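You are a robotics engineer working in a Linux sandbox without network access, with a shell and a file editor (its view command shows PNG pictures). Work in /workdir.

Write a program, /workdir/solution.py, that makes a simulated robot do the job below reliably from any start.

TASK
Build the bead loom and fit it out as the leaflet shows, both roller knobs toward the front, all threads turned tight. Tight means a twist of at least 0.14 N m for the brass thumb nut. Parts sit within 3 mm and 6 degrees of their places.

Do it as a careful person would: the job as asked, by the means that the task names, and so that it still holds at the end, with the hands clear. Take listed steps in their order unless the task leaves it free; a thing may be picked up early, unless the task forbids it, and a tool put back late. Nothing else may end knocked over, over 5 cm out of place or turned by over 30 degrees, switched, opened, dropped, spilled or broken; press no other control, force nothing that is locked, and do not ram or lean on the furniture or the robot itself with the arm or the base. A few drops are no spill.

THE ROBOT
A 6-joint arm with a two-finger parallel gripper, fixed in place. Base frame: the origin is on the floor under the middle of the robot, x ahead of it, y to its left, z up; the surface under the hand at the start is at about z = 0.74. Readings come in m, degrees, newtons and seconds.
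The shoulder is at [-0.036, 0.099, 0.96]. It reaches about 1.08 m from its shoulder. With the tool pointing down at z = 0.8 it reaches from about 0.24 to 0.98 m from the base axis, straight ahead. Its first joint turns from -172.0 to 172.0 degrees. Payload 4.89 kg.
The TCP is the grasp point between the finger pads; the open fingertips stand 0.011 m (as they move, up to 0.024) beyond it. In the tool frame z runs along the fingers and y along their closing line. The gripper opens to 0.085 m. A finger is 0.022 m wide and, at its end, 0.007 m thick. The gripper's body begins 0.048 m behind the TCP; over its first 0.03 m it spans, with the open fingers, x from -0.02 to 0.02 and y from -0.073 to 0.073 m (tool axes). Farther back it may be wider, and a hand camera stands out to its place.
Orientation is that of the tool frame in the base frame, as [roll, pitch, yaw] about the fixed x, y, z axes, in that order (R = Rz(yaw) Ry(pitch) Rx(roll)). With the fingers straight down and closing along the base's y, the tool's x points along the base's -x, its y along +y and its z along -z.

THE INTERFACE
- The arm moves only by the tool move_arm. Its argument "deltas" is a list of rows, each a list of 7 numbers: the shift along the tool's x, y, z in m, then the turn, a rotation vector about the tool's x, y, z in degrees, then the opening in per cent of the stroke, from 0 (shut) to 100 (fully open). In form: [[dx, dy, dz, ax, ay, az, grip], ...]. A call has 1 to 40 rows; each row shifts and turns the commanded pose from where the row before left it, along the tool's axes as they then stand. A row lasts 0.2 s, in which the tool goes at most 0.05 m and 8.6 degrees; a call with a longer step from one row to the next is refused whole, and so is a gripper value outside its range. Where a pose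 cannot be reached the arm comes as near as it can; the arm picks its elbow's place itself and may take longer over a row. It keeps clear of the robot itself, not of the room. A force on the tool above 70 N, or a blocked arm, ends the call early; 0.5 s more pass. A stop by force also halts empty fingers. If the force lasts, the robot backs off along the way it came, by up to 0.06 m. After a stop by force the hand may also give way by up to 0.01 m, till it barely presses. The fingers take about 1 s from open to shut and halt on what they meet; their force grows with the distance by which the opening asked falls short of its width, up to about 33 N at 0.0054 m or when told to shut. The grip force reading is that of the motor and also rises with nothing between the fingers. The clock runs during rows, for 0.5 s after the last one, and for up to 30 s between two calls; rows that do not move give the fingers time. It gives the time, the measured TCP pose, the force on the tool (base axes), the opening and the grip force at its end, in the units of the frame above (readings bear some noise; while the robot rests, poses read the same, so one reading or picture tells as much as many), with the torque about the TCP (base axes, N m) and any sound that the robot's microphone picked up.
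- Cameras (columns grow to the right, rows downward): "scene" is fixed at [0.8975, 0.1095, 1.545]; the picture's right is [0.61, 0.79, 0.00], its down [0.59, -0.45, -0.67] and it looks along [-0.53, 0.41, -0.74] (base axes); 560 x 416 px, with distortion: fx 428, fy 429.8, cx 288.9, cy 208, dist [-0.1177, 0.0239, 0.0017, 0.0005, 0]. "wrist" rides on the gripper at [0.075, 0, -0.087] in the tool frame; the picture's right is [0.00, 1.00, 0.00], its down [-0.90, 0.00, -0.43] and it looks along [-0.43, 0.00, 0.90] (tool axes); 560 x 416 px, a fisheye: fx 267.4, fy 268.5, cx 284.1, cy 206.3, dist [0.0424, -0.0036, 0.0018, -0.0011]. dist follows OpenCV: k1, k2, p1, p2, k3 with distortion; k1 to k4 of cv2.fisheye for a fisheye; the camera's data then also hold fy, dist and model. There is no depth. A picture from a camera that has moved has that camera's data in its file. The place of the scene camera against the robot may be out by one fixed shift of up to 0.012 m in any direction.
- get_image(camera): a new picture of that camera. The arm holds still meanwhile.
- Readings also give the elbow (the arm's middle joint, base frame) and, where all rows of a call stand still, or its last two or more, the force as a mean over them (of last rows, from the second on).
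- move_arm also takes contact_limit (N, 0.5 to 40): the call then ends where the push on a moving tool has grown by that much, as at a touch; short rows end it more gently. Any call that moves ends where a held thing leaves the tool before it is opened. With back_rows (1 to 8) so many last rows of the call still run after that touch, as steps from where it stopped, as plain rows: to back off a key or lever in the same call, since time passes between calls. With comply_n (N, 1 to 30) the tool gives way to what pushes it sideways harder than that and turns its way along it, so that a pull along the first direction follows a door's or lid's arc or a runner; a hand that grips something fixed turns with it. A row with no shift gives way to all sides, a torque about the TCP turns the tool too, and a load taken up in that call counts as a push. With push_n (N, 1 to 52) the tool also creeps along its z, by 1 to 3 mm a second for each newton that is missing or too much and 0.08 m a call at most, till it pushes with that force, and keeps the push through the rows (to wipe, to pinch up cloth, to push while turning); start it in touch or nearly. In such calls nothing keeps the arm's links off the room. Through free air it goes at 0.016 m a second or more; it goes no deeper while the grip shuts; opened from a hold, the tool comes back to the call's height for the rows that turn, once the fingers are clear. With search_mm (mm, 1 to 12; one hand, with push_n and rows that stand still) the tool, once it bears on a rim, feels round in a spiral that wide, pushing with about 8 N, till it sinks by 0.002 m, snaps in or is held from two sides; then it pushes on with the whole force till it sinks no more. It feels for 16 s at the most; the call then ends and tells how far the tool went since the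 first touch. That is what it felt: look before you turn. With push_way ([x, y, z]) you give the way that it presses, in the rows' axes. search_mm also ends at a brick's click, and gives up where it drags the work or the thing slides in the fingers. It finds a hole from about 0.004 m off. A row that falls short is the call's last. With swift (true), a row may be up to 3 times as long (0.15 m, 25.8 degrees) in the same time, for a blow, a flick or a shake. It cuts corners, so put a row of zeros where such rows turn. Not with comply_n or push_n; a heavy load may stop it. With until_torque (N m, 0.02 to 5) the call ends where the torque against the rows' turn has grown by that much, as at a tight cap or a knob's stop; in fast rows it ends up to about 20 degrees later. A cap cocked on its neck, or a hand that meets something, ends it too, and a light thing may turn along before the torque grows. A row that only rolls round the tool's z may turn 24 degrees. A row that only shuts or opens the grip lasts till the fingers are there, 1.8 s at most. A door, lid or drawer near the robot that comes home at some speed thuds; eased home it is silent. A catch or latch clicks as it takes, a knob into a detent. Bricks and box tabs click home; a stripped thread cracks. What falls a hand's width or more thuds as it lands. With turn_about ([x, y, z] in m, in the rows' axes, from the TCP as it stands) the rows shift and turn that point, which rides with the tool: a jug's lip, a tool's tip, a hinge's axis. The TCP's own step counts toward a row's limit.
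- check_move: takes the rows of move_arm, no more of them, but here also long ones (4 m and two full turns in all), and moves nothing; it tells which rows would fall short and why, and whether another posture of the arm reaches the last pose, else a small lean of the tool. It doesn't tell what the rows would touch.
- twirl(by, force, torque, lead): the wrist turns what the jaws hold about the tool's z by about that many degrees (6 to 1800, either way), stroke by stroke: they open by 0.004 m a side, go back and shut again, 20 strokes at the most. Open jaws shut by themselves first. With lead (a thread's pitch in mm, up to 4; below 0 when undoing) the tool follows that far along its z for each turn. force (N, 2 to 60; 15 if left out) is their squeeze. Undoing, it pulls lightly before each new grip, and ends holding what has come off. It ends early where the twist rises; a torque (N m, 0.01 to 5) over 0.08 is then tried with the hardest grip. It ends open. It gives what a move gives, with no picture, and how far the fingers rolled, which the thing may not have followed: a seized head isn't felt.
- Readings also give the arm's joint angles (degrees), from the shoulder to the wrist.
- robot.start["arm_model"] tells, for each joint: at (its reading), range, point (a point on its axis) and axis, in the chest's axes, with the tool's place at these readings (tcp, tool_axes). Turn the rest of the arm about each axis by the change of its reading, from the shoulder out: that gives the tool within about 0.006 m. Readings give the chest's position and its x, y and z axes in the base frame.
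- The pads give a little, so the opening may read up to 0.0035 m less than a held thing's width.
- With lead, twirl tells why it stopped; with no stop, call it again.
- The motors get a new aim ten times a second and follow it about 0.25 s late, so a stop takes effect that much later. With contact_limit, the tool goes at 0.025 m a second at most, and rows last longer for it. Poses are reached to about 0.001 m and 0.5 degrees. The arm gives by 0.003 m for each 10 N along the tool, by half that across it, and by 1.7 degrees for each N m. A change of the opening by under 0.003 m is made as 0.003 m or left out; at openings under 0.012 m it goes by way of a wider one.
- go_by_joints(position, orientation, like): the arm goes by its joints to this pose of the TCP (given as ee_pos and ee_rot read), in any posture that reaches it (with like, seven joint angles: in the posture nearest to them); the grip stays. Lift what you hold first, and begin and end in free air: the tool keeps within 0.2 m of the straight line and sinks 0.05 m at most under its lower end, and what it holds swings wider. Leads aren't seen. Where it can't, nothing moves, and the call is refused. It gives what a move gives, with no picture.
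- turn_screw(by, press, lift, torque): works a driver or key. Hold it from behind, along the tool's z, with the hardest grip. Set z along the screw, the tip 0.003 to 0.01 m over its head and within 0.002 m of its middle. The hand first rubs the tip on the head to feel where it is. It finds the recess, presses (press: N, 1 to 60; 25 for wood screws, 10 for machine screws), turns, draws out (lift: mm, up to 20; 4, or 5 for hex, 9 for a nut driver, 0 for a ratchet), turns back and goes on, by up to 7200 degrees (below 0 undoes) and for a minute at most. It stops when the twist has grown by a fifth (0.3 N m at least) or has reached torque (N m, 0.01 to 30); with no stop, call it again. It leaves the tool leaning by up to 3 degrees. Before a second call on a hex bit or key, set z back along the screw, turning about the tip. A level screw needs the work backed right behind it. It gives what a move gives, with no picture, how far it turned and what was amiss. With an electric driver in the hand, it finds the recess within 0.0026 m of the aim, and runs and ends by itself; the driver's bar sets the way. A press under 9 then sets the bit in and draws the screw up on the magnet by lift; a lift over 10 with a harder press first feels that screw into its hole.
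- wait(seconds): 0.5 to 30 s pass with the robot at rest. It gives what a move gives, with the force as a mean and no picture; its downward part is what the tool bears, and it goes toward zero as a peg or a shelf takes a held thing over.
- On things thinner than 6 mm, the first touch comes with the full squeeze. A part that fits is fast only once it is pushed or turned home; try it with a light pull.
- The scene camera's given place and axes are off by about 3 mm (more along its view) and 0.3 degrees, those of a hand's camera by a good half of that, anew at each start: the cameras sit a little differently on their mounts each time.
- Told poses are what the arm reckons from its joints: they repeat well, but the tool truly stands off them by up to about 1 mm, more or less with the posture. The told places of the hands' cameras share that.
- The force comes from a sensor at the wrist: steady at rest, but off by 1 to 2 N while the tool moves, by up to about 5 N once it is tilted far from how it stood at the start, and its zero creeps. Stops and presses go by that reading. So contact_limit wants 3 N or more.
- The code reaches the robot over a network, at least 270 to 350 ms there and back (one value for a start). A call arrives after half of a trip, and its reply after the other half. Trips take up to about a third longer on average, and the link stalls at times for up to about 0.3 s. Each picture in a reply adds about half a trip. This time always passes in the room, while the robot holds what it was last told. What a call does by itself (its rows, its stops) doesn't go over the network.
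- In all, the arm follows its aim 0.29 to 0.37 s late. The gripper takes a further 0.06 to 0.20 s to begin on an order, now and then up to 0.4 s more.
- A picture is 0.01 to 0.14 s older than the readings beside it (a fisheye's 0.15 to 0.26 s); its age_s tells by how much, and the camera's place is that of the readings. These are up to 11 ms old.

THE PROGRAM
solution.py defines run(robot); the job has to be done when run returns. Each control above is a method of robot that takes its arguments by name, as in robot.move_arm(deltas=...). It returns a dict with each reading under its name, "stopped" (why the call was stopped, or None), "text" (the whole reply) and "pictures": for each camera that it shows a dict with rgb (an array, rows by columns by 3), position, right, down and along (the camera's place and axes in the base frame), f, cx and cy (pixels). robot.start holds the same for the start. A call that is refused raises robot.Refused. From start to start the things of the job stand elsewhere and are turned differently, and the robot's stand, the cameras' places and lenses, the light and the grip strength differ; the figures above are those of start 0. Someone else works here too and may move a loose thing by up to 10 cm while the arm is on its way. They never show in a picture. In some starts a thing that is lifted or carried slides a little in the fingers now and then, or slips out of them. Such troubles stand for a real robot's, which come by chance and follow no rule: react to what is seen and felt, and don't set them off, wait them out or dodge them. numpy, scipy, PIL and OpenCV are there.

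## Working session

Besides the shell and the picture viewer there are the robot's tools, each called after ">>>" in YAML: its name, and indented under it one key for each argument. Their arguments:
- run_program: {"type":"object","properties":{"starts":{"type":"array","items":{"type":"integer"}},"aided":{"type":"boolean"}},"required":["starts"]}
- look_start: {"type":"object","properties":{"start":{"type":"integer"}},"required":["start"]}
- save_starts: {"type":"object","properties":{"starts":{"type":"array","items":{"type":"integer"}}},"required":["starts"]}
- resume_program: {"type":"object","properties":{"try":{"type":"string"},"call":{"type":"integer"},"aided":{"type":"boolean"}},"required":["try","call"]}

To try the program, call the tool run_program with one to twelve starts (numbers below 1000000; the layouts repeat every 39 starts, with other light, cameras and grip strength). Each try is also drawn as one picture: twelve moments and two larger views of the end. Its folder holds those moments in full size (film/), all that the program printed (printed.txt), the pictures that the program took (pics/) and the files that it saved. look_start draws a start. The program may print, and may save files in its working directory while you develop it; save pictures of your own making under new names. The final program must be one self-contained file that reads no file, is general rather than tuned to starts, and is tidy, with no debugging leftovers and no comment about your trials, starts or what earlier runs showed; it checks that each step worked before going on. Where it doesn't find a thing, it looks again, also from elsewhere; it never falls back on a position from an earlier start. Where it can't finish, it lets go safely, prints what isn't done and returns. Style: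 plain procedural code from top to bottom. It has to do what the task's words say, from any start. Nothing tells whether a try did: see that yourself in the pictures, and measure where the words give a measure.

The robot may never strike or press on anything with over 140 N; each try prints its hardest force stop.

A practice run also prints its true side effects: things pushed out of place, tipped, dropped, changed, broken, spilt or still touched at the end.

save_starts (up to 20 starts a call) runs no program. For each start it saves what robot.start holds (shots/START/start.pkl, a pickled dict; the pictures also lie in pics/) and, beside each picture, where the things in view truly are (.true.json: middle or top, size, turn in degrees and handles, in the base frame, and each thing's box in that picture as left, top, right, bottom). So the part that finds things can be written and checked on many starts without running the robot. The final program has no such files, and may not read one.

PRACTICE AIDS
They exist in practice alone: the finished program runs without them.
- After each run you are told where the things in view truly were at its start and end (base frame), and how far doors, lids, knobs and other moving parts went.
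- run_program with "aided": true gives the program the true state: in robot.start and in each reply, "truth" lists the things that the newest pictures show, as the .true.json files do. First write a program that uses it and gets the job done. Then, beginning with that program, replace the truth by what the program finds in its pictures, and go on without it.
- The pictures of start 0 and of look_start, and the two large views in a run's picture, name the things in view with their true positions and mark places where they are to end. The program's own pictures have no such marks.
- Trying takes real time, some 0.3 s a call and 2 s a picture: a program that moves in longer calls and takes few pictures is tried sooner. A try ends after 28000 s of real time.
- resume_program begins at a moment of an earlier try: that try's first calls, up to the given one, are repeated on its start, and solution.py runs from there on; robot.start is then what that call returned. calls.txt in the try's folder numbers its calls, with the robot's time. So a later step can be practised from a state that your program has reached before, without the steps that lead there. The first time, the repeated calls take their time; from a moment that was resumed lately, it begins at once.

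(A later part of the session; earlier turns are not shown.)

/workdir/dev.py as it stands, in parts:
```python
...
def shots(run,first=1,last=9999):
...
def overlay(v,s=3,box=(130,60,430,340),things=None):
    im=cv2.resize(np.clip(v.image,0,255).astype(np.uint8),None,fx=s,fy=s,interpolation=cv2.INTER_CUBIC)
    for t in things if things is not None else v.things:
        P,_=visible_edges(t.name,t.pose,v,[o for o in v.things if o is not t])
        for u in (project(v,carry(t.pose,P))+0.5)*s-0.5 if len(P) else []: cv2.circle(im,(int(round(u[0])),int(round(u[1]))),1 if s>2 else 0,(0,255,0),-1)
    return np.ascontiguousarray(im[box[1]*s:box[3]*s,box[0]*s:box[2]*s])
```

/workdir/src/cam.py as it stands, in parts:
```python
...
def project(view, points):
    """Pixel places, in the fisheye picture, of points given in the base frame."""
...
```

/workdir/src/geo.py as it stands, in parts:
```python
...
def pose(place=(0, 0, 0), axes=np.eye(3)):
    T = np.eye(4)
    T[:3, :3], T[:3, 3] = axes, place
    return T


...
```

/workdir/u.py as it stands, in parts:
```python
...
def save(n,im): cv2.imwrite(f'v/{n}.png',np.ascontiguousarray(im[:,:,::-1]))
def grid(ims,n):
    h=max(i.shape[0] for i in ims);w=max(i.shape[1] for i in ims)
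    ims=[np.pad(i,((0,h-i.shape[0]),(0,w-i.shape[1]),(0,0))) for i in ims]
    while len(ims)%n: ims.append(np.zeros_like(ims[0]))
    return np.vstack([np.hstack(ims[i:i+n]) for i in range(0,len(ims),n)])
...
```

```bash
cd /workdir && cat src/track.py src/devlog.py stub.py stuball.sh dev.py lg.sh
```

```text
# ---------------------------------------------------------------- keeping track of the parts

def seated_parts():
    return [place.part for place in SEATS if place.part]


def loose_parts(name=None):
    return [t for t in world.things if t.name in PARTS and name in (None, t.name) and t not in seated_parts()]


def besides(thing):
    return [t for t in world.things if t is not thing]


def missing():
    counts = {name: count - sum(t.name == name for t in world.things) for name, count in PARTS.items()}
    return {name: count for name, count in counts.items() if count}


def seek(views, places, effort):
    """Seek the missing parts at these places."""
    for name, count in missing().items():
        found = [t for t in search(name, views, places[:, :2], count, world.things, effort) if t.score > SURE]
        log("found", name, *[f"{t.score:.2f} {t.pose[:3, 3]} {angle(t.pose[:3, 2], Z):.0f}" for t in found])  # dev
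        world.things += found
        if name in HOLDERS and not any(t.name == HOLDERS[name] for t in world.things):
            world.things += [Record(name=HOLDERS[name], pose=t.pose) for t in found]


def take_stock(views):
    """Find the fixtures and the parts of the kit."""
    views += look_over(work_area(0.1, 0.04), 0.91, 3)
    places = work_area(0.11, 0.004)
    world.things += [t for t in search("comb block", views, places[:, :2], 1, world.things) if t.score > SURE]
    for effort in (1, 4):
        seek(views, places, effort)


def look_closely(thing):
    """Look at a part from near by and fit it anew; forget it if it is not there."""
    place = thing.pose[:3, 3]
    views = look_over(place + 0.015 * np.array([0 * X, X, -X, Y, -Y]), max(0.85, place[2] + 0.08), 4)
    world.things = besides(thing)
    tried = [polish(examine(thing.name, thing.pose, views, world.things), views, world.things)]
    tried += search(thing.name, views, lattice(place, 0.02, 0.002), 1, world.things, 2)
    best = max(tried, key=lambda t: t.score)
    log("close", thing.name, np.array([t.score for t in tried]), difference(thing.pose, best.pose)[:3] * 1e3, round(angle(best.pose[:3, 2], Z)))  # dev
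    if best.score < SURE:
        raise Setback(f"the {thing.name} is not where it was")
    best.studied = True
    world.things.append(best)


def review(place, radius, margin=0.11, effort=2):
    """Look over the work area round a place; fit the loose parts there anew and seek the missing ones."""
    coarse, fine = (spots[np.linalg.norm(spots[:, :2] - place[:2], axis=1) < radius]
                    for spots in (work_area(margin, min(0.04, radius / 5)), work_area(margin, 0.004)))
    if not len(coarse):
        return
    views = look_over(coarse, 0.91, 3 + effort // 4)
    for thing in loose_parts():
        if np.linalg.norm(thing.pose[:2, 3] - place[:2]) < radius:
            again = examine(thing.name, thing.pose, views, besides(thing))
            again = again if again.score > 0.9 * thing.score else polish(again, views, besides(thing))
            log("   refit", thing.name, round(again.score, 2), difference(thing.pose, again.pose)[:3] * 1e3) if again.score < 0.4 or distance(again.pose, thing.pose) > 0.002 else None  # dev
            if again.score < SURE:
                world.things.remove(thing)
            elif not thing.studied or distance(again.pose, thing.pose) > 0.0015:
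                vars(thing).update(vars(again))
    seek(views, fine, effort)


def shift_bed(T):
    """Take a new pose for the bed, with all that sits on it."""
    change = T @ inverse(world.bed.pose)
    for thing in [world.bed] + seated_parts():
        thing.pose = change @ thing.pose


def review_loom():
    """Find the bed anew; give the views of it."""
    bed = world.bed
    views = look_round(bed.pose[:3, 3], 0.96, 5)
    best = examine("bed", bed.pose, views, seated_parts())
    if best.score < 0.45:
        starts = guesses("bed", (Z, 180), views, lattice(bed.pose[:3, 3], 0.13, 0.006), 6, [])
        best = max([best] + [examine("bed", T, views, []) for T in starts], key=lambda t: t.score)
    log("review loom", round(best.score, 2), difference(bed.pose, best.pose) * 1e3)  # dev
    shift_bed(best.pose if best.pose[:3, 0] @ bed.pose[:3, 0] > 0 else best.pose @ turn(Z, 180))
    return views


def inspect_seat(place, views):
    """The part that the views show in this seat or caught above it, with its score."""
    others, goal, tried = besides(place.part), seat_pose(place), []
    for height in [0, *place.ledges, THREAD]:
        T = fit(place.name, raised(goal, height), views, others, np.array([0.003] * 3 + [0.05] * 3))
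        T = fit(place.name, best_twin(place.name, T, views, others), views, others, reaches=(3, 2, 1.5))
        score = support(place.name, T, views, others) * max(0, 1 - 4 * overlap(place.name, T, others))
        tried.append(Record(name=place.name, pose=tidied(place.name, T), score=score, studied=True, doubted=False))
    log("   seat", place.name, np.round([t.score for t in tried], 2), difference(goal, max(tried, key=lambda t: t.score).pose) * 1e3)  # dev
    return max(tried, key=lambda t: t.score * (1.1 if sits(place, t.pose, 0.003) else 1))


def review_seat(place, views):
    """See whether a seat's part has gone in, is caught above it, or is not there."""
    found = inspect_seat(place, views)
    world.things, place.part = besides(place.part), None
    if found.score > SURE and place.name in missing():
        world.things.append(found)
        place.part = found if sits(place, found.pose, 0.003) else None


def glimpse(thing, view, give, reaches=(6, 5, 4, 3, 2, 2, 1.5), frame=None, guess=None):
    """A thing's pose as one view refines it, and how well that view bears it out."""
    others = besides(thing)
    T = fit(thing.name, thing.pose if guess is None else guess, [view], others, np.array(give), reaches, frame)
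    return T, support(thing.name, T, [view], others)


def relocate(thing, view, give, spread):
    """Like glimpse, but if the view is in doubt also from poses some way off on the same level."""
    best, score = glimpse(thing, view, give)
    twist = spread / max(0.05, SHAPES[thing.name].radius)
    for k in range(12 if score < 0.55 else 0):
        step = np.r_[(spread if k % 2 else spread / 2) * turn(Z, 30 * k)[:3, 0], 0, 0, twist * (k % 3 - 1)]
        T, other = glimpse(thing, view, give, guess=nudged(thing.pose, step))
        if other > 1.05 * score:
            best, score = T, other
    return best, score


def check_neighbours(view, thing):
    """Make sure that the loose parts round a thing are still where they were seen."""
    for other in loose_parts():
        if other is not thing and distance(other.pose, thing.pose) < 0.16:
            if len(visible_edges(other.name, other.pose, view, besides(other))[0]) > 40:
                score = glimpse(other, view, [0.001] * 3 + [0.03] * 3, NARROW)[1]
                log("   neighbour", other.name, round(score, 2)) if score < 0.25 else None  # dev
                if score < 0.1 and not other.doubted:
                    other.doubted = True
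                    raise Setback(f"a {other.name} near by has been moved")


import pickle as _pk, time as _tm, os as _os
_t0, _n = _tm.time(), [0]
RESUME, WALL = None, 8500
def log(*a):
    np.set_printoptions(precision=1 if 0 else 4, suppress=True, linewidth=200)
    a = [np.round(x, 1) if isinstance(x, np.ndarray) and x.shape == (6,) else x for x in a]
    line = f"[{getattr(arm, 'time', 0):6.1f} {_tm.time() - _t0:5.0f} #{getattr(getattr(arm, 'robot', None), 'n', 0)} p{_n[0]}] " + " ".join(str(x) for x in a).replace("\n", " | ")
    if isinstance(getattr(arm, 'robot', None), Counted) and not _os.environ.get('STUB'):
        with open('log.txt', 'a') as f: f.write(line + "\n")
    else: print(line, flush=True)
def _state():
    w = dict(vars(world)); v = w['sample_view']; w['sample_view'] = Record(**{**vars(v), 'maps': None, 'image': None, 'grey': None})
    return _pk.dumps(_plain(({k: x for k, x in vars(arm).items() if k != 'robot'}, w, [s.part for s in SEATS], [s.done for s in SEATS]), {}))
def _plain(x, seen):
    if isinstance(x, Record):
        if id(x) not in seen:
            seen[id(x)] = d = {'__r': 1}
            d.update({k: _plain(v, seen) for k, v in vars(x).items()})
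        return seen[id(x)]
    if isinstance(x, dict): return {k: _plain(v, seen) for k, v in x.items()}
    if isinstance(x, (list, tuple)): return type(x)(_plain(v, seen) for v in x)
    return x
def _rich(x, seen):
    if isinstance(x, dict) and '__r' in x:
        if id(x) not in seen:
            seen[id(x)] = r = Record()
            vars(r).update({k: _rich(v, seen) for k, v in x.items() if k != '__r'})
        return seen[id(x)]
    if isinstance(x, dict): return {k: _rich(v, seen) for k, v in x.items()}
    if isinstance(x, (list, tuple)): return type(x)(_rich(v, seen) for v in x)
    return x
def _load(b):
    a, w, parts, *done = _rich(_pk.loads(b), {})
    vars(arm).update(a); vars(world).update(w)
    for s, p, d in zip(SEATS, parts, done[0] if done else parts): s.part, s.done = p, bool(d)
def record(view):
    _n[0] += 1
    if _os.environ.get('STUB'): return
    with open('shots.pkl', 'ab') as f:
        _pk.dump((arm.robot.last, arm.gap, arm.robot.n, world.mount_error, [(t.name, t.pose) for t in world.things], arm.held and (world.things.index(arm.held), arm.hold), arm.robot.truth), f)
def checkpoint():
    if not _os.environ.get('STUB'): open(f'state{arm.robot.n}.pkl', 'wb').write(_state())
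    log('CHECKPOINT', sum(s.done for s in SEATS), 'rss', __import__('resource').getrusage(0).ru_maxrss // 1024, 'cpu', round(_tm.process_time()))
def restore():
    if RESUME:
        _load(open(f'/workdir/runs/{RESUME[0]}/state{RESUME[1]}.pkl', 'rb').read()); arm.robot.n = RESUME[1]; arm.aim = getattr(arm, 'aim', arm.pose); world.deadline = np.inf; stand()
    return RESUME
class Counted:
    def __init__(self, robot):
        __import__('resource').setrlimit(0, (3000, 3000))
        self.robot, self.n, self.Refused, self.start, self.truth = robot, 0, robot.Refused, robot.start, None
    def __getattr__(self, name):
        def call(**k):
            self.n += 1
            if _tm.time() - _t0 > WALL: log('WALL'); raise SystemExit
            r = getattr(self.robot, name)(**k)
            if name == 'get_image':
                c = dict(r['pictures']['wrist']); c['rgb'] = cv2.imencode('.png', c['rgb'])[1]; self.last = c
            self.truth = r.get('truth', self.truth)
            return r
        return call
"""logic run with ideal robot and ideal sight: python3 stub.py statefile [first seat] """
import os,sys; os.environ['STUB']='1'
from dev import *
import dev
G=vars(dev)
class Fake:
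    Refused=RuntimeError
    def __init__(s): s.T=arm.pose.copy(); s.j=np.degrees(arm.joints); s.gap=arm.gap; s.t=0; s.width=None; s.turned=0; s.calls=0
    def reply(s,stopped=None,tq=0):
        ja=np.zeros(7); ja[arm.used]=s.j
        return dict(ee_pos=s.T[:3,3].copy(),ee_rot=Rotation.from_matrix(s.T[:3,:3]).as_euler('xyz',degrees=True),stopped=stopped,finger_gap=s.gap,time=s.t,text='',contact_force=[0,0,0],torque=[0,0,tq],**{'joint angles':ja,'mean force':[0,0,0]})
    def move_arm(s,deltas,**o):
        assert 1<=len(deltas)<=40,len(deltas); s.t+=0.85; s.calls+=1
        for r in deltas:
            r=np.array(r,float); s.t+=0.2; assert 0<=r[6]<=100
            assert np.linalg.norm(r[:3])<=0.05 and (np.linalg.norm(r[3:6])<=8.6 or not r[:5].any() and abs(r[5])<=24),r
            s.T=s.T@nudged(np.eye(4),np.r_[r[:3],np.radians(r[3:6])]); s.gap=r[6]*STROKE/100 if r[6] or not s.width else s.width
            if not r[:5].any():
                s.j[5]+=r[5]; assert abs(s.j[5])<175,s.j
                if r[6]==0 and r[5]>0:
                    s.turned+=r[5]
                    if s.turned>2160: return s.reply('torque' if 'until_torque' in o else None,0.21)
        j=joints_for(s.T)
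        if j is None: print('   (no easy joints)',s.T[:3,3])
        else: s.j=np.degrees(j)
        return s.reply()
    def twirl(s,**k): s.t+=10; s.gap=s.width+0.008; return s.reply('tight',0.2)
    def wait(s,**k): return s.reply(None,0.21*(s.turned>2000))
def install():
    fake=arm.robot=Fake(); arm.aim=arm.pose; world.deadline=np.inf
    pick=G['pick_up']
    def pick_up(thing,plan): fake.width=plan.width; fake.turned=0; pick(thing,plan)
    def look_closely(thing): thing.studied=True
    def check_hold(view): track_load(); return 0.7
    def lower(T,ledges,first=()): move(T,pace=QUICK); return 0
    G.update(pick_up=pick_up,snap=lambda:world.sample_view,relocate=lambda t,*a,**k:(t.pose,.7),glimpse=lambda t,*a,**k:(t.pose,.7),check_hold=check_hold,
      check_neighbours=lambda *a:None,look_closely=look_closely,review=lambda *a,**k:None,review_loom=lambda *a:[],review_seat=lambda *a:None,lower=lower,checkpoint=lambda:None,verify_seat=lambda *a:True)
    full=G['log']
    G['log']=lambda *a: full(*a) if os.environ.get('V') or a[0] in('PLAN','SETBACK','SETBACK in free_hand','SLOW') else None
    return fake
def load(f):
    if f.endswith('.pkl'): dev._load(open(f,'rb').read()); world.deadline=np.inf
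    else:
        load_scene(f)
    for t in world.things: t.studied=getattr(t,'studied',False); t.doubted=False
    for t in loose_parts('nut') if f.startswith(('runs/010','runs/011')) else []:
        if angle(t.pose[:3,2],Z)<25: t.pose=pose([*t.pose[:2,3],ground(t.pose[None,:3,3])[0]+0.0069])
if __name__=='__main__':
    load(sys.argv[1]); fake=install(); t0=time.process_time()
    order=eval(sys.argv[2]) if len(sys.argv)>2 else SEATS
    try:
        for place in order:
            if not place.done:
                if os.environ.get('DUMP'): open(f"so/{os.environ['DUMP']}_{SEATS.index(place)}.pkl",'wb').write(dev._state())
                fill(place)
        print('RESULT ok',sys.argv[1],round(fake.t),'s',fake.calls,'calls',round(time.process_time()-t0),'cpu')
    except Setback as e: print('RESULT FAIL',sys.argv[1],e,missing(),round(time.process_time()-t0),'cpu')
#!/bin/bash
# ./stuball.sh file...
printf '%s\n' "$@" | xargs -P 2 -I{} sh -c 'n=$(echo {} | cut -d/ -f2); DUMP=$n timeout 500 python3 stub.py {} > so/$n.txt 2>&1'
import pickle,sys,time,glob,json,os
os.environ.setdefault('OPENBLAS_NUM_THREADS','1')
for _f in open('/workdir/src/ORDER').read().split()+['devlog']: exec(compile(open(f'/workdir/src/{_f}.py').read(),f'src/{_f}.py','exec'))
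np.set_printoptions(precision=3,suppress=True,linewidth=170)
from u import save,grid,L,W,flow
NM={'bead loom bed':'bed','loom cheek':'cheek','loom bridge':'bridge','warp roller':'roller','warp comb':'comb','red thread spool':'red spool','blue thread spool':'blue spool','yellow needle case':'needle case','seed bead tin':'tin','brass thumb nut':'nut'}
def draw(v,things,s=3,crop=True,gain=1.0,pad=8):
    im=cv2.resize(np.clip(v.image*gain*(0.7+0.3*(v.free>0))[...,None],0,255).astype(np.uint8),None,fx=s,fy=s,interpolation=cv2.INTER_CUBIC);al=[]
    for t in things:
        P,_=outline(SHAPES[t.name],carry(inverse(t.pose),v.pose[:3,3]));uv=(project(v,carry(t.pose,P))+0.5)*s-0.5;al.append(uv)
        for u in uv: cv2.circle(im,(int(round(u[0])),int(round(u[1]))),0 if s<3 else 1,(0,255,0),-1)
    if crop:
        a=np.vstack(al);lo=np.maximum(a.min(0)-pad*s,0).astype(int);hi=np.maximum(a.max(0)+pad*s,lo+5).astype(int);im=im[lo[1]:hi[1],lo[0]:hi[0]]
    return np.ascontiguousarray(im)
def data(f):
    tr,out,t=L(f);V=[]
    for tag,c,r in out:
        c['rgb']=cv2.imdecode(c['rgb'],1);v=as_view(c,r['finger_gap']);v.tag=tag;V.append(v)
    return tr,V
def centre(t): return carry(t.pose,np.array([0,0,{'bed':.031,'roller':-.007}.get(t.name,0)]))
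def versus(t,tr):
    c=[x for x in tr if NM.get(x['name'])==t.name];tilt=angle(t.pose[:3,2],Z)
    if not c: return f'{t.name} {t.score:.2f} z{t.pose[2,3]*1e3:.0f} t{tilt:.0f}',False
    x=min(c,key=lambda x:np.linalg.norm(centre(t)-x['centre']));d=np.linalg.norm(centre(t)-x['centre'])*1e3;tt=x['tilt']
    if t.name=='roller': tilt=abs(tilt-90)
    if t.name in('nut','red spool','blue spool'): tilt=min(tilt,180-tilt);tt=min(tt,180-tt)
    if t.name=='nut' and d>15: return f'nut {t.score:.2f} z{t.pose[2,3]*1e3:.0f} t{tilt:.0f}',False
    yaw=(bearing(t.pose[:3,0])-x['yaw']+180)%360-180 if t.name in('bed','cheek','bridge') and tt<30 else 0
    bad=d>4 or abs(tilt-tt)>8 or abs(yaw)>5
    return f"{'**' if bad else ''}{t.name} {t.score:.2f} d{d:.1f}"+(f" t{tilt:.0f}/{tt}" if max(tilt,tt)>3 else '')+(f' yaw{yaw:.0f}' if abs(yaw)>2 else ''),bad
def load_survey(f):
    tr,shots,world.mount_error,th,world.tall,world.raised=L(f);V=[]
    for c,gap,tag in shots:
        c=dict(c);c['rgb']=cv2.imdecode(c['rgb'],1);v=as_view(c,gap);v.tag=tag;V.append(v)
    world.things=[Record(name=n,pose=T,score=1) for n,T in th];world.bed=world.things[0];world.sample_view=V[0]
    return tr,V
def plan_map(V=(),k=900,extra=()):
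    c=world.bed.pose[:2,3];im=np.full((k,k,3),255,np.uint8);f=lambda p:((p[...,:2]-c)*[1,-1]*k/1.3+k/2).astype(int)
    for p in f(world.tall): cv2.circle(im,tuple(p),1,(200,200,255),-1)
    for p in f(getattr(world,'raised',np.zeros((0,3)))): cv2.circle(im,tuple(p),1,(255,0,255),-1)
    for t in world.things:
        for p in f(carry(t.pose,SHAPES[t.name].edges)): cv2.circle(im,tuple(p),0,(0,0,0),-1)
    for v in V: cv2.arrowedLine(im,tuple(f(v.pose[:3,3])),tuple(f(v.tool[:3,3])),(255,0,0),1)
    cv2.circle(im,tuple(f(np.array([.06,0]))),8,(0,128,0),2)
    return im
def load_scene(f):
    tr,shots,world.mount_error,th,world.tall,world.raised=L(f+'/survey.pkl')
    world.things=[Record(name=n,pose=T,score=s) for n,T,s in L(f+'/things.pkl')];world.bed=world.things[0]
    st=L(f"shots/{int(f.split('start')[1])%39}/start.pkl");learn_arm(st);note(st);outline_table()
    c=dict(shots[0][0]);c['rgb']=cv2.imdecode(c['rgb'],1);world.sample_view=as_view(c,0.085)
    return tr
def shots(run,first=1,last=9999):
    f=open(glob.glob(f'runs/{run}*')[0]+'/shots.pkl','rb');out={};k=0
    while True:
        try: c,gap,n,err,things,held,truth=pickle.load(f)
        except EOFError: return out
        k+=1
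        if first<=k<=last:
            world.mount_error=err;c=dict(c);c['rgb']=cv2.imdecode(c['rgb'],1);v=as_view(c,gap);v.n=n;v.gap=gap;v.truth=truth;v.err=err
            v.things=[Record(name=a,pose=T) for a,T in things];v.held=None
            if held: v.held=v.things[held[0]];v.hold=held[1];v.held.pose=v.tool@held[1]
            out[k]=v
def overlay(v,s=3,box=(130,60,430,340),things=None):
    im=cv2.resize(np.clip(v.image,0,255).astype(np.uint8),None,fx=s,fy=s,interpolation=cv2.INTER_CUBIC)
    for t in things if things is not None else v.things:
        P,_=visible_edges(t.name,t.pose,v,[o for o in v.things if o is not t])
        for u in (project(v,carry(t.pose,P))+0.5)*s-0.5 if len(P) else []: cv2.circle(im,(int(round(u[0])),int(round(u[1]))),1 if s>2 else 0,(0,255,0),-1)
    return np.ascontiguousarray(im[box[1]*s:box[3]*s,box[0]*s:box[2]*s])
#!/bin/bash
# ./lg.sh run [from call] [to call]
awk -v a=${2:-0} -v b=${3:-99999} '{match($0,/#[0-9]+/); n=substr($0,RSTART+1,RLENGTH-1)+0; if(n>=a&&n<=b) print}' runs/$1*/log.txt | sed -E 's/^\[ *([0-9]+)\.[0-9] +[0-9]+ (#[0-9]+) (p[0-9]+)\]/\1\2\3/; s/ +/ /g; s/\[ /[/g; s/([ [-])0\./\1./g' | cut -c1-${W:-170}
```

```bash
cd /workdir && ls runs | tail -12; ls runs/020_start41 | head -40; cat runs/020_start41/printed.txt | tail -20; ./lg.sh 020_start41 | grep -n "turned" | tail -22
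```

```text
015_start19
016_start19
017_start19
018_start19
019_start19
020_start40
020_start41
020_start42
020_start43
020_start45
020_start47
020_start48
calls.txt
film
film.png
log.txt
pics
printed.txt
shots.pkl
solution.py
state100.pkl
state112.pkl
state125.pkl
state161.pkl
state184.pkl
state226.pkl
state238.pkl
state250.pkl
state306.pkl
state341.pkl
state64.pkl
state76.pkl
state88.pkl
Setback: the bridge has slid in the fingers
Setback: the nut did not go into its seat
306:1180#476p111 turned 2232 .16 [.07, .08, .18] [.1, -1.2, 4.8]
307:1181#477p111 turned 2236 .17 [.1, .11, .19] [.2, -1.5, 4.6]
308:1183#478p111 turned 2240 .1 [.04, .2, .12] [.4, -1.3, 5.1]
309:1184#479p111 turned 2244 .1 [.09, .13, .12] [.2, -1.2, 4.4]
310:1185#480p111 turned 2248 .15 [.15, .09, .17] [.4, -1.4, 4.2]
311:1186#481p111 turned 2252 .15 [.14, .08, .17] [-.2, -1.8, 4.8]
312:1187#482p111 turned 2256 .17 [.07, .15, .19] [.4, -1.4, 5.1]
313:1188#483p111 turned 2260 .18 [.08, .08, .2] [.1, -1.6, 5.0]
314:1189#484p111 turned 2264 .16 [.11, .17, .18] [.7, -1.9, 5.0]
315:1190#485p111 turned 2268 .12 [.14, .2, .14] [.7, -2.0, 4.9]
316:1192#486p111 turned 2272 .1 [.09, .1, .12] [.2, -1.3, 4.8]
317:1193#487p111 turned 2276 .01 [.11, .19, .03] [.7, -1.6, 5.1]
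318:1194#488p111 turned 2280 .08 [.15, .15, -.15] [1.6, -.7, -.2]
319:1195#489p111 turned 2284 .12 [.09, .17, .14] [.5, -1.0, 4.5]
320:1196#490p111 turned 2288 .13 [.07, .14, .15] [.5, -.9, 4.7]
321:1197#491p111 turned 2292 .12 [.13, .05, .14] [.5, -.5, 4.5]
322:1198#492p111 turned 2296 .09 [.12, .1, .11] [.7, .0, 4.3]
323:1200#493p111 turned 2300 .05 [.16, .03, .07] [1.0, .8, 4.2]
324:1201#494p111 turned 2304 .08 [.1, .09, -.15] [.9, -.3, .3]
325:1202#495p111 turned 2308 .16 [.11, .1, .18] [.3, -1.2, 4.4]
326:1209#497p111 turned 2312 .13 [.08, .06, .13] [2.4, -3.0, 3.9]
327:1210#498p111 turned 2317 .18 [.05, .04, .18] [2.2, -2.6, 3.9]
```

```bash
cd /workdir && for r in runs/019*; do echo $r; cat $r/printed.txt | tail -5; ./lg.sh $(basename $r) | tail -40 | cut -c1-200; done | tail -80
```

```text
runs/019_start19
458#159p2 regrip [.5291 -.2639 -1.3197] j6 -165.2 [-.1, -.9, -.1] [-.04, .04, .02] .0212 None None
463#160p2 roll [.3291 -.1639 -2.5197] j6 164.7 [-1.1, .6, 5.0] [-.15, .03, .02] .0212 None None
469#161p2 regrip [-.7709 .2361 -2.5197] j6 -164.9 [-.5, -.8, .7] [-.09, .01, .01] .0212 None None
474#162p2 roll [-.5709 -.2639 -3.5197] j6 165.5 [-2.7, -1.1, 5.8] [-.04, .03, .02] .0212 None None
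479#163p2 regrip [-.1709 .3361 -2.0197] j6 -165.5 [-.5, -1.9, .9] [-.1, .08, -.01] .0216 None None
484#164p2 roll [.0291 -.0639 -3.1197] j6 164.6 [-1.7, -2.6, 5.1] [.0, .18, .02] .0216 None None
490#165p2 regrip [.2291 .4361 -2.2197] j6 -165.0 [.8, .4, .6] [-.13, .1, .0] .0212 None None
493#166p2 roll [.8291 .0361 -2.8197] j6 15.6 [-1.4, .7, .9] [-.08, -.12, -.08] .0212 stopped in row 10: the torque grew by the amount asked; the commanded pose is now the
493#166p2 total 2160.4
494#167p2 more [.8291 .0361 -2.8197] j6 17.0 [.5, 1.2, 2.8] [-.24, .06, .13] .0212 None None
495#168p2 more [.8291 .0361 -2.9197] j6 20.9 [-.2, 1.0, 4.9] [-.12, .11, .2] .0212 None None
497#169p2 more [.8291 .0361 -2.9197] j6 24.6 [-.2, .5, 5.1] [-.08, .15, .22] .0212 None None
498#170p2 more [.8291 .0361 -2.9197] j6 28.8 [-.2, .5, 5.3] [-.08, .06, .29] .0212 None None
502#173p3 loom .73 [.6 .5 -. . .3 2.5]
502#173p3 seated nut .65 [. -.1 .7 10.7 -13.1 -. ]
502#173p3 CHECKPOINT 5
502#173p3 PLAN True nut [.8558 -.1032 .7554] 3.18 .022 [-. . 20.8364] lean 3 0 [.6959 -.0309 .8372]
506#174p3 off aim [-.4 -.8 -2. 4.8 -1.3 -11. ]
507#176p4 pick nut .71 [-.3 .1 . -. -. -.1]
513#178p4 gap .0216 .022 [-1.1 . . -3.3 2.1 -.8]
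517#181p5 hold nut [.61 .61 .26 .27 .14 .22 .61 .61 .61 .61 .24 .29 .61 .58] [-.2 . -.2 .3 .1 -. ]
517#181p5 loom .79 [.1 -.5 -. -.1 .1 -1.6]
524#183p5 lowered [-.5 -.2 -.1 -1.9 1.4 4.6] [.5, .7, 1.2]
529#184p5 regrip [-.2909 -.4003 .0175] j6 -165.0 [.1, .3, .9] [-.23, .1, .02] .0212 None None
533#185p5 roll [-.1909 -.2003 -.7825] j6 164.9 [-1.1, .5, 5.0] [-.15, .06, .01] .0212 None None
539#186p5 regrip [-.0909 -.3003 -1.2825] j6 -164.7 [-1.3, -2.2, 1.6] [-.08, .05, -.02] .0212 None None
545#187p5 roll [.0091 -.2003 -2.4825] j6 164.9 [-2.0, -2.5, 5.4] [.06, .19, .02] .0212 None None
551#188p5 regrip [-.0909 -.0003 -1.3825] j6 -164.8 [-1.2, -1.3, 1.2] [-.21, .07, -.02] .0216 None None
557#189p5 roll [-.0909 -.0003 -2.2825] j6 165.1 [-2.6, -2.0, 5.3] [.0, .12, .0] .0216 None None
562#190p5 regrip [-.0909 .0997 -1.0825] j6 -164.7 [-1.3, -1.2, .2] [-.2, .04, .02] .0212 None None
567#191p5 roll [.0091 .1997 -1.9825] j6 165.1 [-2.1, -.9, 2.9] [-.22, .11, .01] .0212 None None
573#192p5 regrip [.0091 -.0003 -1.0825] j6 -165.1 [.6, .2, .9] [-.08, .11, -.03] .0212 None None
578#193p5 roll [-.1909 .2997 -1.9825] j6 165.1 [-.5, .8, 4.9] [-.14, .24, .0] .0212 None None
584#194p5 regrip [.2091 .0997 -1.4825] j6 -165.1 [.9, 1.1, 1.3] [-.05, .11, .01] .0216 None None
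588#195p5 roll [.0091 -.0003 -2.7825] j6 165.1 [-1.2, .7, 6.2] [-.08, .06, -.01] .0216 None None
594#196p5 regrip [.2091 .0997 -1.1825] j6 -164.9 [.1, 1.0, 1.2] [-.09, -.04, .0] .0212 None None
596#197p5 roll [-.0909 .0997 -1.4825] j6 -45.0 [.9, .5, 2.6] [-.04, .15, .0] .0212 None None
611#198p5 twirl time: 611.8 | ee_pos: [.6959, -.0315, .8541] | ee_rot: [-180.0, -.2, 125.9] | contact_force: [.3, .5, .7] | mean force: [.32, .7, .72] | torque: [-.08, .0
615#201p6 loom .79 [-.1 .5 -. -. . .1]
615#201p6 seated nut .65 [-.2 .2 1.2 -18.5 -8.4 . ]
```

```bash
cd /workdir && for r in runs/020* runs/01[2-8]*; do f=$(grep -h FINAL $r/log.txt 2>/dev/null | sed -E 's/.*FINAL //; s/True/T/; s/False/FALSE/; s/ spool//; s/needle //' | tr '\n' ' '); [ -n "$f" ] && echo "$r $f"; done; for s in 40 41 42 43 45 47 48; do echo $s $(./lg.sh 020_start$s | grep -m1 -E "turned [0-9]+ \.08" | cut -c1-60) $(tail -1 runs/020_start$s/log.txt | cut -c1-100); done
```

```text
runs/020_start40 tin 0.68 T case 0.43 T blue 0.63 T red 0.59 T cheek 0.36 FALSE cheek 0.33 FALSE cheek 0.51 T cheek 0.45 FALSE roller 0.65 T roller 0.6 T bridge 0.55 T bridge 0.55 T nut 0.62 T nut 0.65 FALSE nut 0.67 FALSE nut 0.66 FALSE comb 0.34 FALSE comb 0.69 T 
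runs/020_start48 tin 0.68 T case 0.51 T blue 0.69 T red 0.71 T cheek 0.41 T cheek 0.41 T cheek 0.56 T cheek 0.52 T roller 0.61 T roller 0.67 T bridge 0.56 T bridge 0.57 T nut 0.65 T nut 0.6 FALSE nut 0.69 FALSE nut 0.59 FALSE comb 0.61 T comb 0.73 T 
40 885#313p86 turned 2160 .08 [.05, .23, -.1] [2.1, .1, .4] [1702.1 7397 #624 p180] FINAL comb 0.69 True
41 1163#461p111 turned 2166 .08 [.12, -.02, -.04] [4.5, 2.6, -1 [1210.2 8524 #499 p111] WALL
42 [2002.4 8508 #842 p153] WALL
43 953#342p91 turned 2159 .08 [.02, .08, -.06] [.6, -.2, -.5] [1048.6 8539 #421 p91] WALL
45 863#327p88 turned 2165 .08 [.06, .05, -.13] [-.2, .3, .7] [ 968.9 8538 #416 p88] WALL
47 [ 742.3 2342 #308 p110] STOP the cheek could not be put in place
48 833#314p83 turned 2160 .08 [-.06, .19, -.13] [.9, .8, .3] [1255.1 5668 #477 p132] FINAL comb 0.73 True
```

```bash
cd /workdir && for s in 40 41 42 43 45 47 48; do echo "== $s"; cat runs/020_start$s/printed.txt | cut -c1-150; done
```

```text
== 40
Setback: the red spool is not where it was
Setback: the nut met something on its way down
Setback: the nut met something on its way down
Setback: the nut met something on its way down
Setback: the nut met something on its way down
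Setback: the nut met something on its way down
Setback: the nut met something on its way down
Setback: the comb is not where it was
The loom is built.
== 41
Setback: the bridge has slid in the fingers
Setback: the nut did not go into its seat
== 42
Setback: the blue spool did not go into its seat
Setback: the bridge did not go into its seat
Setback: the bridge did not go into its seat
Setback: the bridge did not go into its seat
Setback: the bridge did not go into its seat
Setback: the bridge did not go into its seat
== 43
Setback: the blue spool is not where it was
== 45
Setback: the blue spool is not where it was
== 47
Setback: there is no free way for the arm
Setback: there is no free way for the arm
Setback: there is no free way for the arm
Setback: there is no free way for the arm
Setback: there is no free way for the arm
Setback: there is no free way for the arm
Setback: there is no free way for the arm
Stopping: the cheek could not be put in place
Not done: cheek, roller, roller, bridge, bridge, nut, nut, nut, nut, comb, comb
== 48
Setback: the arm did not arrive (stopped in row 27: the held thing left the tool; the commanded pose is now the measured one)
Setback: the arm did not arrive (stopped in row 8: the held thing left the tool; the commanded pose is now the measured one)
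The loom is built.
```

```bash
cd /workdir && ./lg.sh 020_start40 540 700 | tail -75
```

```text
1511#548p150 refit comb .0 [. . .]
1511#548p150 found comb
1534#557p154 off aim [-1.1 2. 1.2 -. -3.5 -7. ]
1576#578p164 off aim [.6 -1.6 -1.1 -5.4 1.1 -1.7]
1604#588p168 off aim [-.2 .2 2.2 3.7 -4.1 -. ]
1605#590p169 found comb .41 [.5654 .4733 .7591] 0
1605#590p169 PLAN True comb [.5654 .4733 .7591] 5.03 .006 [-. . 24.5456] lean 0 0 [.3753 .3743 .8337]
1623#591p169 off aim [.6 -.4 -3.7 -3.5 7. 3.5]
1638#599p173 close comb [.6252 .625 ] [-.2364 .4009 -.0429] 0
1638#599p173 PLAN True comb [.5652 .4737 .7591] 5.03 .006 [-. . 24.5456] lean 0 0 [.3753 .3743 .8337]
1651#601p174 pick comb .57 [.4 .4 . -.2 .1 -11.4]
1656#603p174 gap .006 .006 [-.3 .7 -.5 3.1 2. -1.4]
1663#605p174 off aim [-1.3 1.6 -.9 4.1 -3.5 -3.9]
1665#607p175 hold comb [.54 .55 .46 .35 .39 .38 .56 .59 .59 .55 .17 .19 .58 .42] [-.1 -. -.1 .3 -.4 -.2]
1665#607p175 loom .73 [.5 .6 .2 . -.2 -2.4]
1665#607p175 host .58 [-.7 -. . -.1 -. -6.3]
1669#609p175 lowered [.5 .2 6.8 -3.8 .5 5. ] [1.0, -.1, .4]
1672#610p175 lowered [.1 -.3 6.7 8.1 3.8 -5.4] [1.0, -.2, .3]
1675#611p175 lowered [-.3 -.1 .1 -4.5 2.1 -.2] [1.1, .0, .9]
1679#614p176 loom .71 [-.2 .2 .1 . -.1 -. ]
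1679#614p176 seated comb .64 [-.4 -.2 1.2 5.9 -14.4 .1]
1679#614p176 CHECKPOINT 18 rss 448 cpu 239
1700#622p179 off aim [-1.6 -1. -.1 -1.4 3.2 2.8]
1702#624p180 review loom .72 [.2 -.5 -.1 -. . -.2]
1702#624p180 seat tin [.68 .66 .66] [. .4 .4 32.4 26. 474.5]
1702#624p180 FINAL tin .68 True
1702#624p180 seat needle case [.43 .43 .43] [-.3 .3 -.3 8.3 7.8 564.9]
1702#624p180 FINAL needle case .43 True
1702#624p180 seat blue spool [.63 .2 .63] [-.2 .1 1.5 13.8 17.2 896.4]
1702#624p180 FINAL blue spool .63 True
1702#624p180 seat red spool [.59 .26 .59] [-.7 .1 1.4 -1.7 17.1 2415.9]
1702#624p180 FINAL red spool .59 True
1702#624p180 seat cheek [.36 .07 .04 .36 .35] [-.5 .7 4.6 26.7 8.2 -.2]
1702#624p180 FINAL cheek .36 False
1702#624p180 seat cheek [.33 .03 .01 .32 .31] [.3 .6 3.1 44.1 53. 41.6]
1702#624p180 FINAL cheek .33 False
1702#624p180 seat cheek [.51 .02 .01 .46 .45] [.4 .3 -. -55. -24.9 -6.2]
1702#624p180 FINAL cheek .51 True
1702#624p180 seat cheek [.45 .08 .01 .45 .45] [.2 .2 .2 .6 77.3 3112.2]
1702#624p180 FINAL cheek .45 False
1702#624p180 seat roller [.65 .05 .65 .65] [-.3 -.2 -1. -3. -.3 -2.9]
1702#624p180 FINAL roller .65 True
1702#624p180 seat roller [.6 .06 .6 .6 ] [-.4 1.1 .3 -5.1 4.3 -4.5]
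1702#624p180 FINAL roller .6 True
1702#624p180 seat bridge [.55 .06 .4 ] [.1 -.4 -.1 .2 -7.4 -3.6]
1702#624p180 FINAL bridge .55 True
1702#624p180 seat bridge [.55 .06 .43] [-.5 -.3 . -.7 -7.9 -7.3]
1702#624p180 FINAL bridge .55 True
1702#624p180 seat nut [.62 .34 .62] [-.2 .8 1. 20.8 7.8 -183.5]
1702#624p180 FINAL nut .62 True
1702#624p180 seat nut [.64 .65 .64] [.2 .3 5.9 63.5 -43.2 -2059.4]
1702#624p180 FINAL nut .65 False
1702#624p180 seat nut [.67 .67 .67] [.3 -.2 6.8 -15.6 57.4 2796.3]
1702#624p180 FINAL nut .67 False
1702#624p180 seat nut [.66 .66 .66] [.4 .4 5.8 114.7 -52.5 -1715.7]
1702#624p180 FINAL nut .66 False
1702#624p180 seat comb [.34 .3 .31] [-1.2 1.4 .8 208.8 103.2 -6.2]
1702#624p180 FINAL comb .34 False
1702#624p180 seat comb [.69 .48 .48] [-1.1 -.2 .7 -51.1 -16.5 . ]
1702#624p180 FINAL comb .69 True
```

```bash
cd /workdir && ./lg.sh 020_start40 480 545 | tail -42; ls runs/020_start40/film
```

```text
1315#480p132 gap .0211 .022 [-.3 -.5 -1.1 -1. -.1 4.3]
1325#483p133 hold nut [.52 .54 .25 .27 .15 .2 .3 .56 .58 .58 .22 .22 .57 .53] [-.2 -.2 -.2 -.1 .7 -. ]
1325#483p133 loom .71 [-.2 -.2 .1 .1 . -1.1]
1330#485p133 lowered [-.3 . 4.6 3.9 -5.7 -.2] [.9, .0, -.4]
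1333#486p133 lowered [-.5 .2 4.4 -2.1 -.8 -.2] [.9, .6, -.8]
1335#487p133 lowered [.4 -.3 4.7 2.1 6.9 5.1] [1.2, .4, -.7]
1337#488p133 lowered [-.2 .5 5.3 -3. -3. -5.4] [.7, .4, .7]
1339#489p133 lowered [-.3 -.3 4.9 2.8 5.3 5.1] [1.2, .8, -1.0]
1342#490p133 lowered [.7 .4 5.3 -2.2 -4.7 -1.9] [1.3, .8, -.1]
1344#491p133 lowered [-.9 .5 5.6 1.1 .6 -3.7] [1.0, .9, -.2]
1347#492p133 lowered [.2 -.9 4.5 1.1 .7 3.3] [1.1, .6, -.6]
1349#493p133 lowered [.4 .5 5.4 1. .7 -3.7] [1.2, .5, .5]
1351#494p133 lowered [-.4 . 5. -2.8 .9 1.6] [.6, .8, .0]
1354#495p133 lowered [.2 -.1 .2 1.1 .7 3.3] [1.4, .4, -.7]
1358#498p134 loom .69 [-.4 -.6 -. .1 . 2.8]
1358#498p134 seated nut .63 [.2 -.1 .9 -4.4 -5.8 -. ]
1358#498p134 CHECKPOINT 16 rss 443 cpu 175
1358#498p134 PLAN False comb [.8359 .4904 .7499] 1.09 .048 [20.1116 -. 3.1411] lean 4 45 [.5174 .4942 .743 ]
1386#499p134 off aim [-.7 -1.7 1.2 2.6 -4.5 -3.5]
1402#507p138 close comb [.4751 .2785] [.8364 4.0494 -5.8514] 57
1402#507p138 PLAN False comb [.8269 .4899 .7468] 1.27 .006 [. -29.4283 26.9712] lean 30 30 [.5174 .4942 .751 ]
1435#515p141 off aim [.5 .7 1.8 -5.7 2.8 7. ]
1436#517p142 close comb [.3723 .3712] [-.8511 .2268 2.8119] 1
1436#517p142 PLAN True comb [.8261 .4901 .7497] 3.63 .006 [-. . 28.5456] lean 1 0 [.2997 .5419 .8344]
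1444#519p143 pick comb .46 [.3 .1 -. .1 -. 2.8]
1449#521p143 gap .006 .006 [-.1 -. .5 -.5 -2.2 -6.8]
1457#524p144 hold comb [.5 .43 .38 .32 .43 .4 .59 .59 .6 .45 .18 .18 .46 .43] [-.1 -.1 -. .4 -.2 -.5]
1457#524p144 loom .68 [-. -.3 -.1 .5 .2 1.9]
1457#524p144 host .59 [.1 -.4 . . . -3.1]
1463#526p144 lowered [.5 1.4 5.3 -3.8 .5 -1.2] [.9, -.3, .4]
1465#527p144 lowered [.2 .7 4.2 3.9 -3.7 -1.2] [1.2, .0, .4]
1467#528p144 lowered [.5 -.4 4.7 .5 8.1 -4.8] [1.5, .1, .0]
1471#529p144 lowered [.2 .5 -1.4 -3.8 .5 4. ] [.9, -.1, .5]
1475#532p145 loom .68 [-.4 .3 -. .1 -. 2.6]
1475#532p145 seated comb .61 [-.3 -.5 1.2 13.4 -16.7 -6. ]
1475#532p145 CHECKPOINT 17 rss 443 cpu 212
1475#532p145 PLAN False comb [.8367 .4945 .744 ] 2.4 .048 [15.5154 -. 15.5154] lean 13 45 [.517 .4942 .751 ]
1480#533p145 off aim [-.6 -1.1 2.1 4.2 -4.6 .5]
1482#535p146 pick comb .01 [.3 4.2 . . . -107.7]
1482#535p146 SETBACK the comb is not where it was
00_0s.png
01_51s.png
02_104s.png
03_186s.png
04_268s.png
05_373s.png
06_581s.png
07_805s.png
08_1052s.png
09_1240s.png
10_1460s.png
11_1703s.png
```

```bash
cd /workdir && cat > t40.py <<'E'
from dev import *
S=shots('020_start40',176,180)
ims=[]
for k in (177,178,179,180):
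    v=S[k]; c=[t for t in v.things if t.name=='comb']
    for t in c:
        p=project(v,t.pose[:3,3]).astype(int)
        b=(max(p[0]-45,0),max(p[1]-45,0),max(p[0]-45,0)+90,max(p[1]-45,0)+90)
        ims.append(overlay(v,3,b,[]))
save('c40',grid(ims,4))
E
python3 t40.py; sed -n 1,20p u.py
```

```text
from base import *
def L(p): return pickle.load(open(p,'rb'))
def W(p): return L(p)['pictures']['wrist']
def ortho(c,O,U,V,w,h,res=0.0003):
    xs=(np.arange(int(w/res))+0.5)*res-w/2; ys=(np.arange(int(h/res))+0.5)*res-h/2
    P=np.asarray(O)+xs[None,:,None]*np.asarray(U,float)+ys[:,None,None]*np.asarray(V,float)
    uv=project(c,P).astype(np.float32)
    return cv2.remap(c['rgb'],uv[...,0],uv[...,1],cv2.INTER_CUBIC)
def save(n,im): cv2.imwrite(f'v/{n}.png',np.ascontiguousarray(im[:,:,::-1]))
def grid(ims,n):
    h=max(i.shape[0] for i in ims);w=max(i.shape[1] for i in ims)
    ims=[np.pad(i,((0,h-i.shape[0]),(0,w-i.shape[1]),(0,0))) for i in ims]
    while len(ims)%n: ims.append(np.zeros_like(ims[0]))
    return np.vstack([np.hstack(ims[i:i+n]) for i in range(0,len(ims),n)])
def ruled(c,O,U,V,w,h,res,step=0.01,gain=1.0):
    im=np.clip(ortho(c,O,U,V,w,h,res)*gain,0,255).astype(np.uint8)
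    H,Wd=im.shape[:2]
    for k in range(-30,31):
        x=int(round((k*step+w/2)/res)); y=int(round((k*step+h/2)/res))
        if 0<=x<Wd:
```

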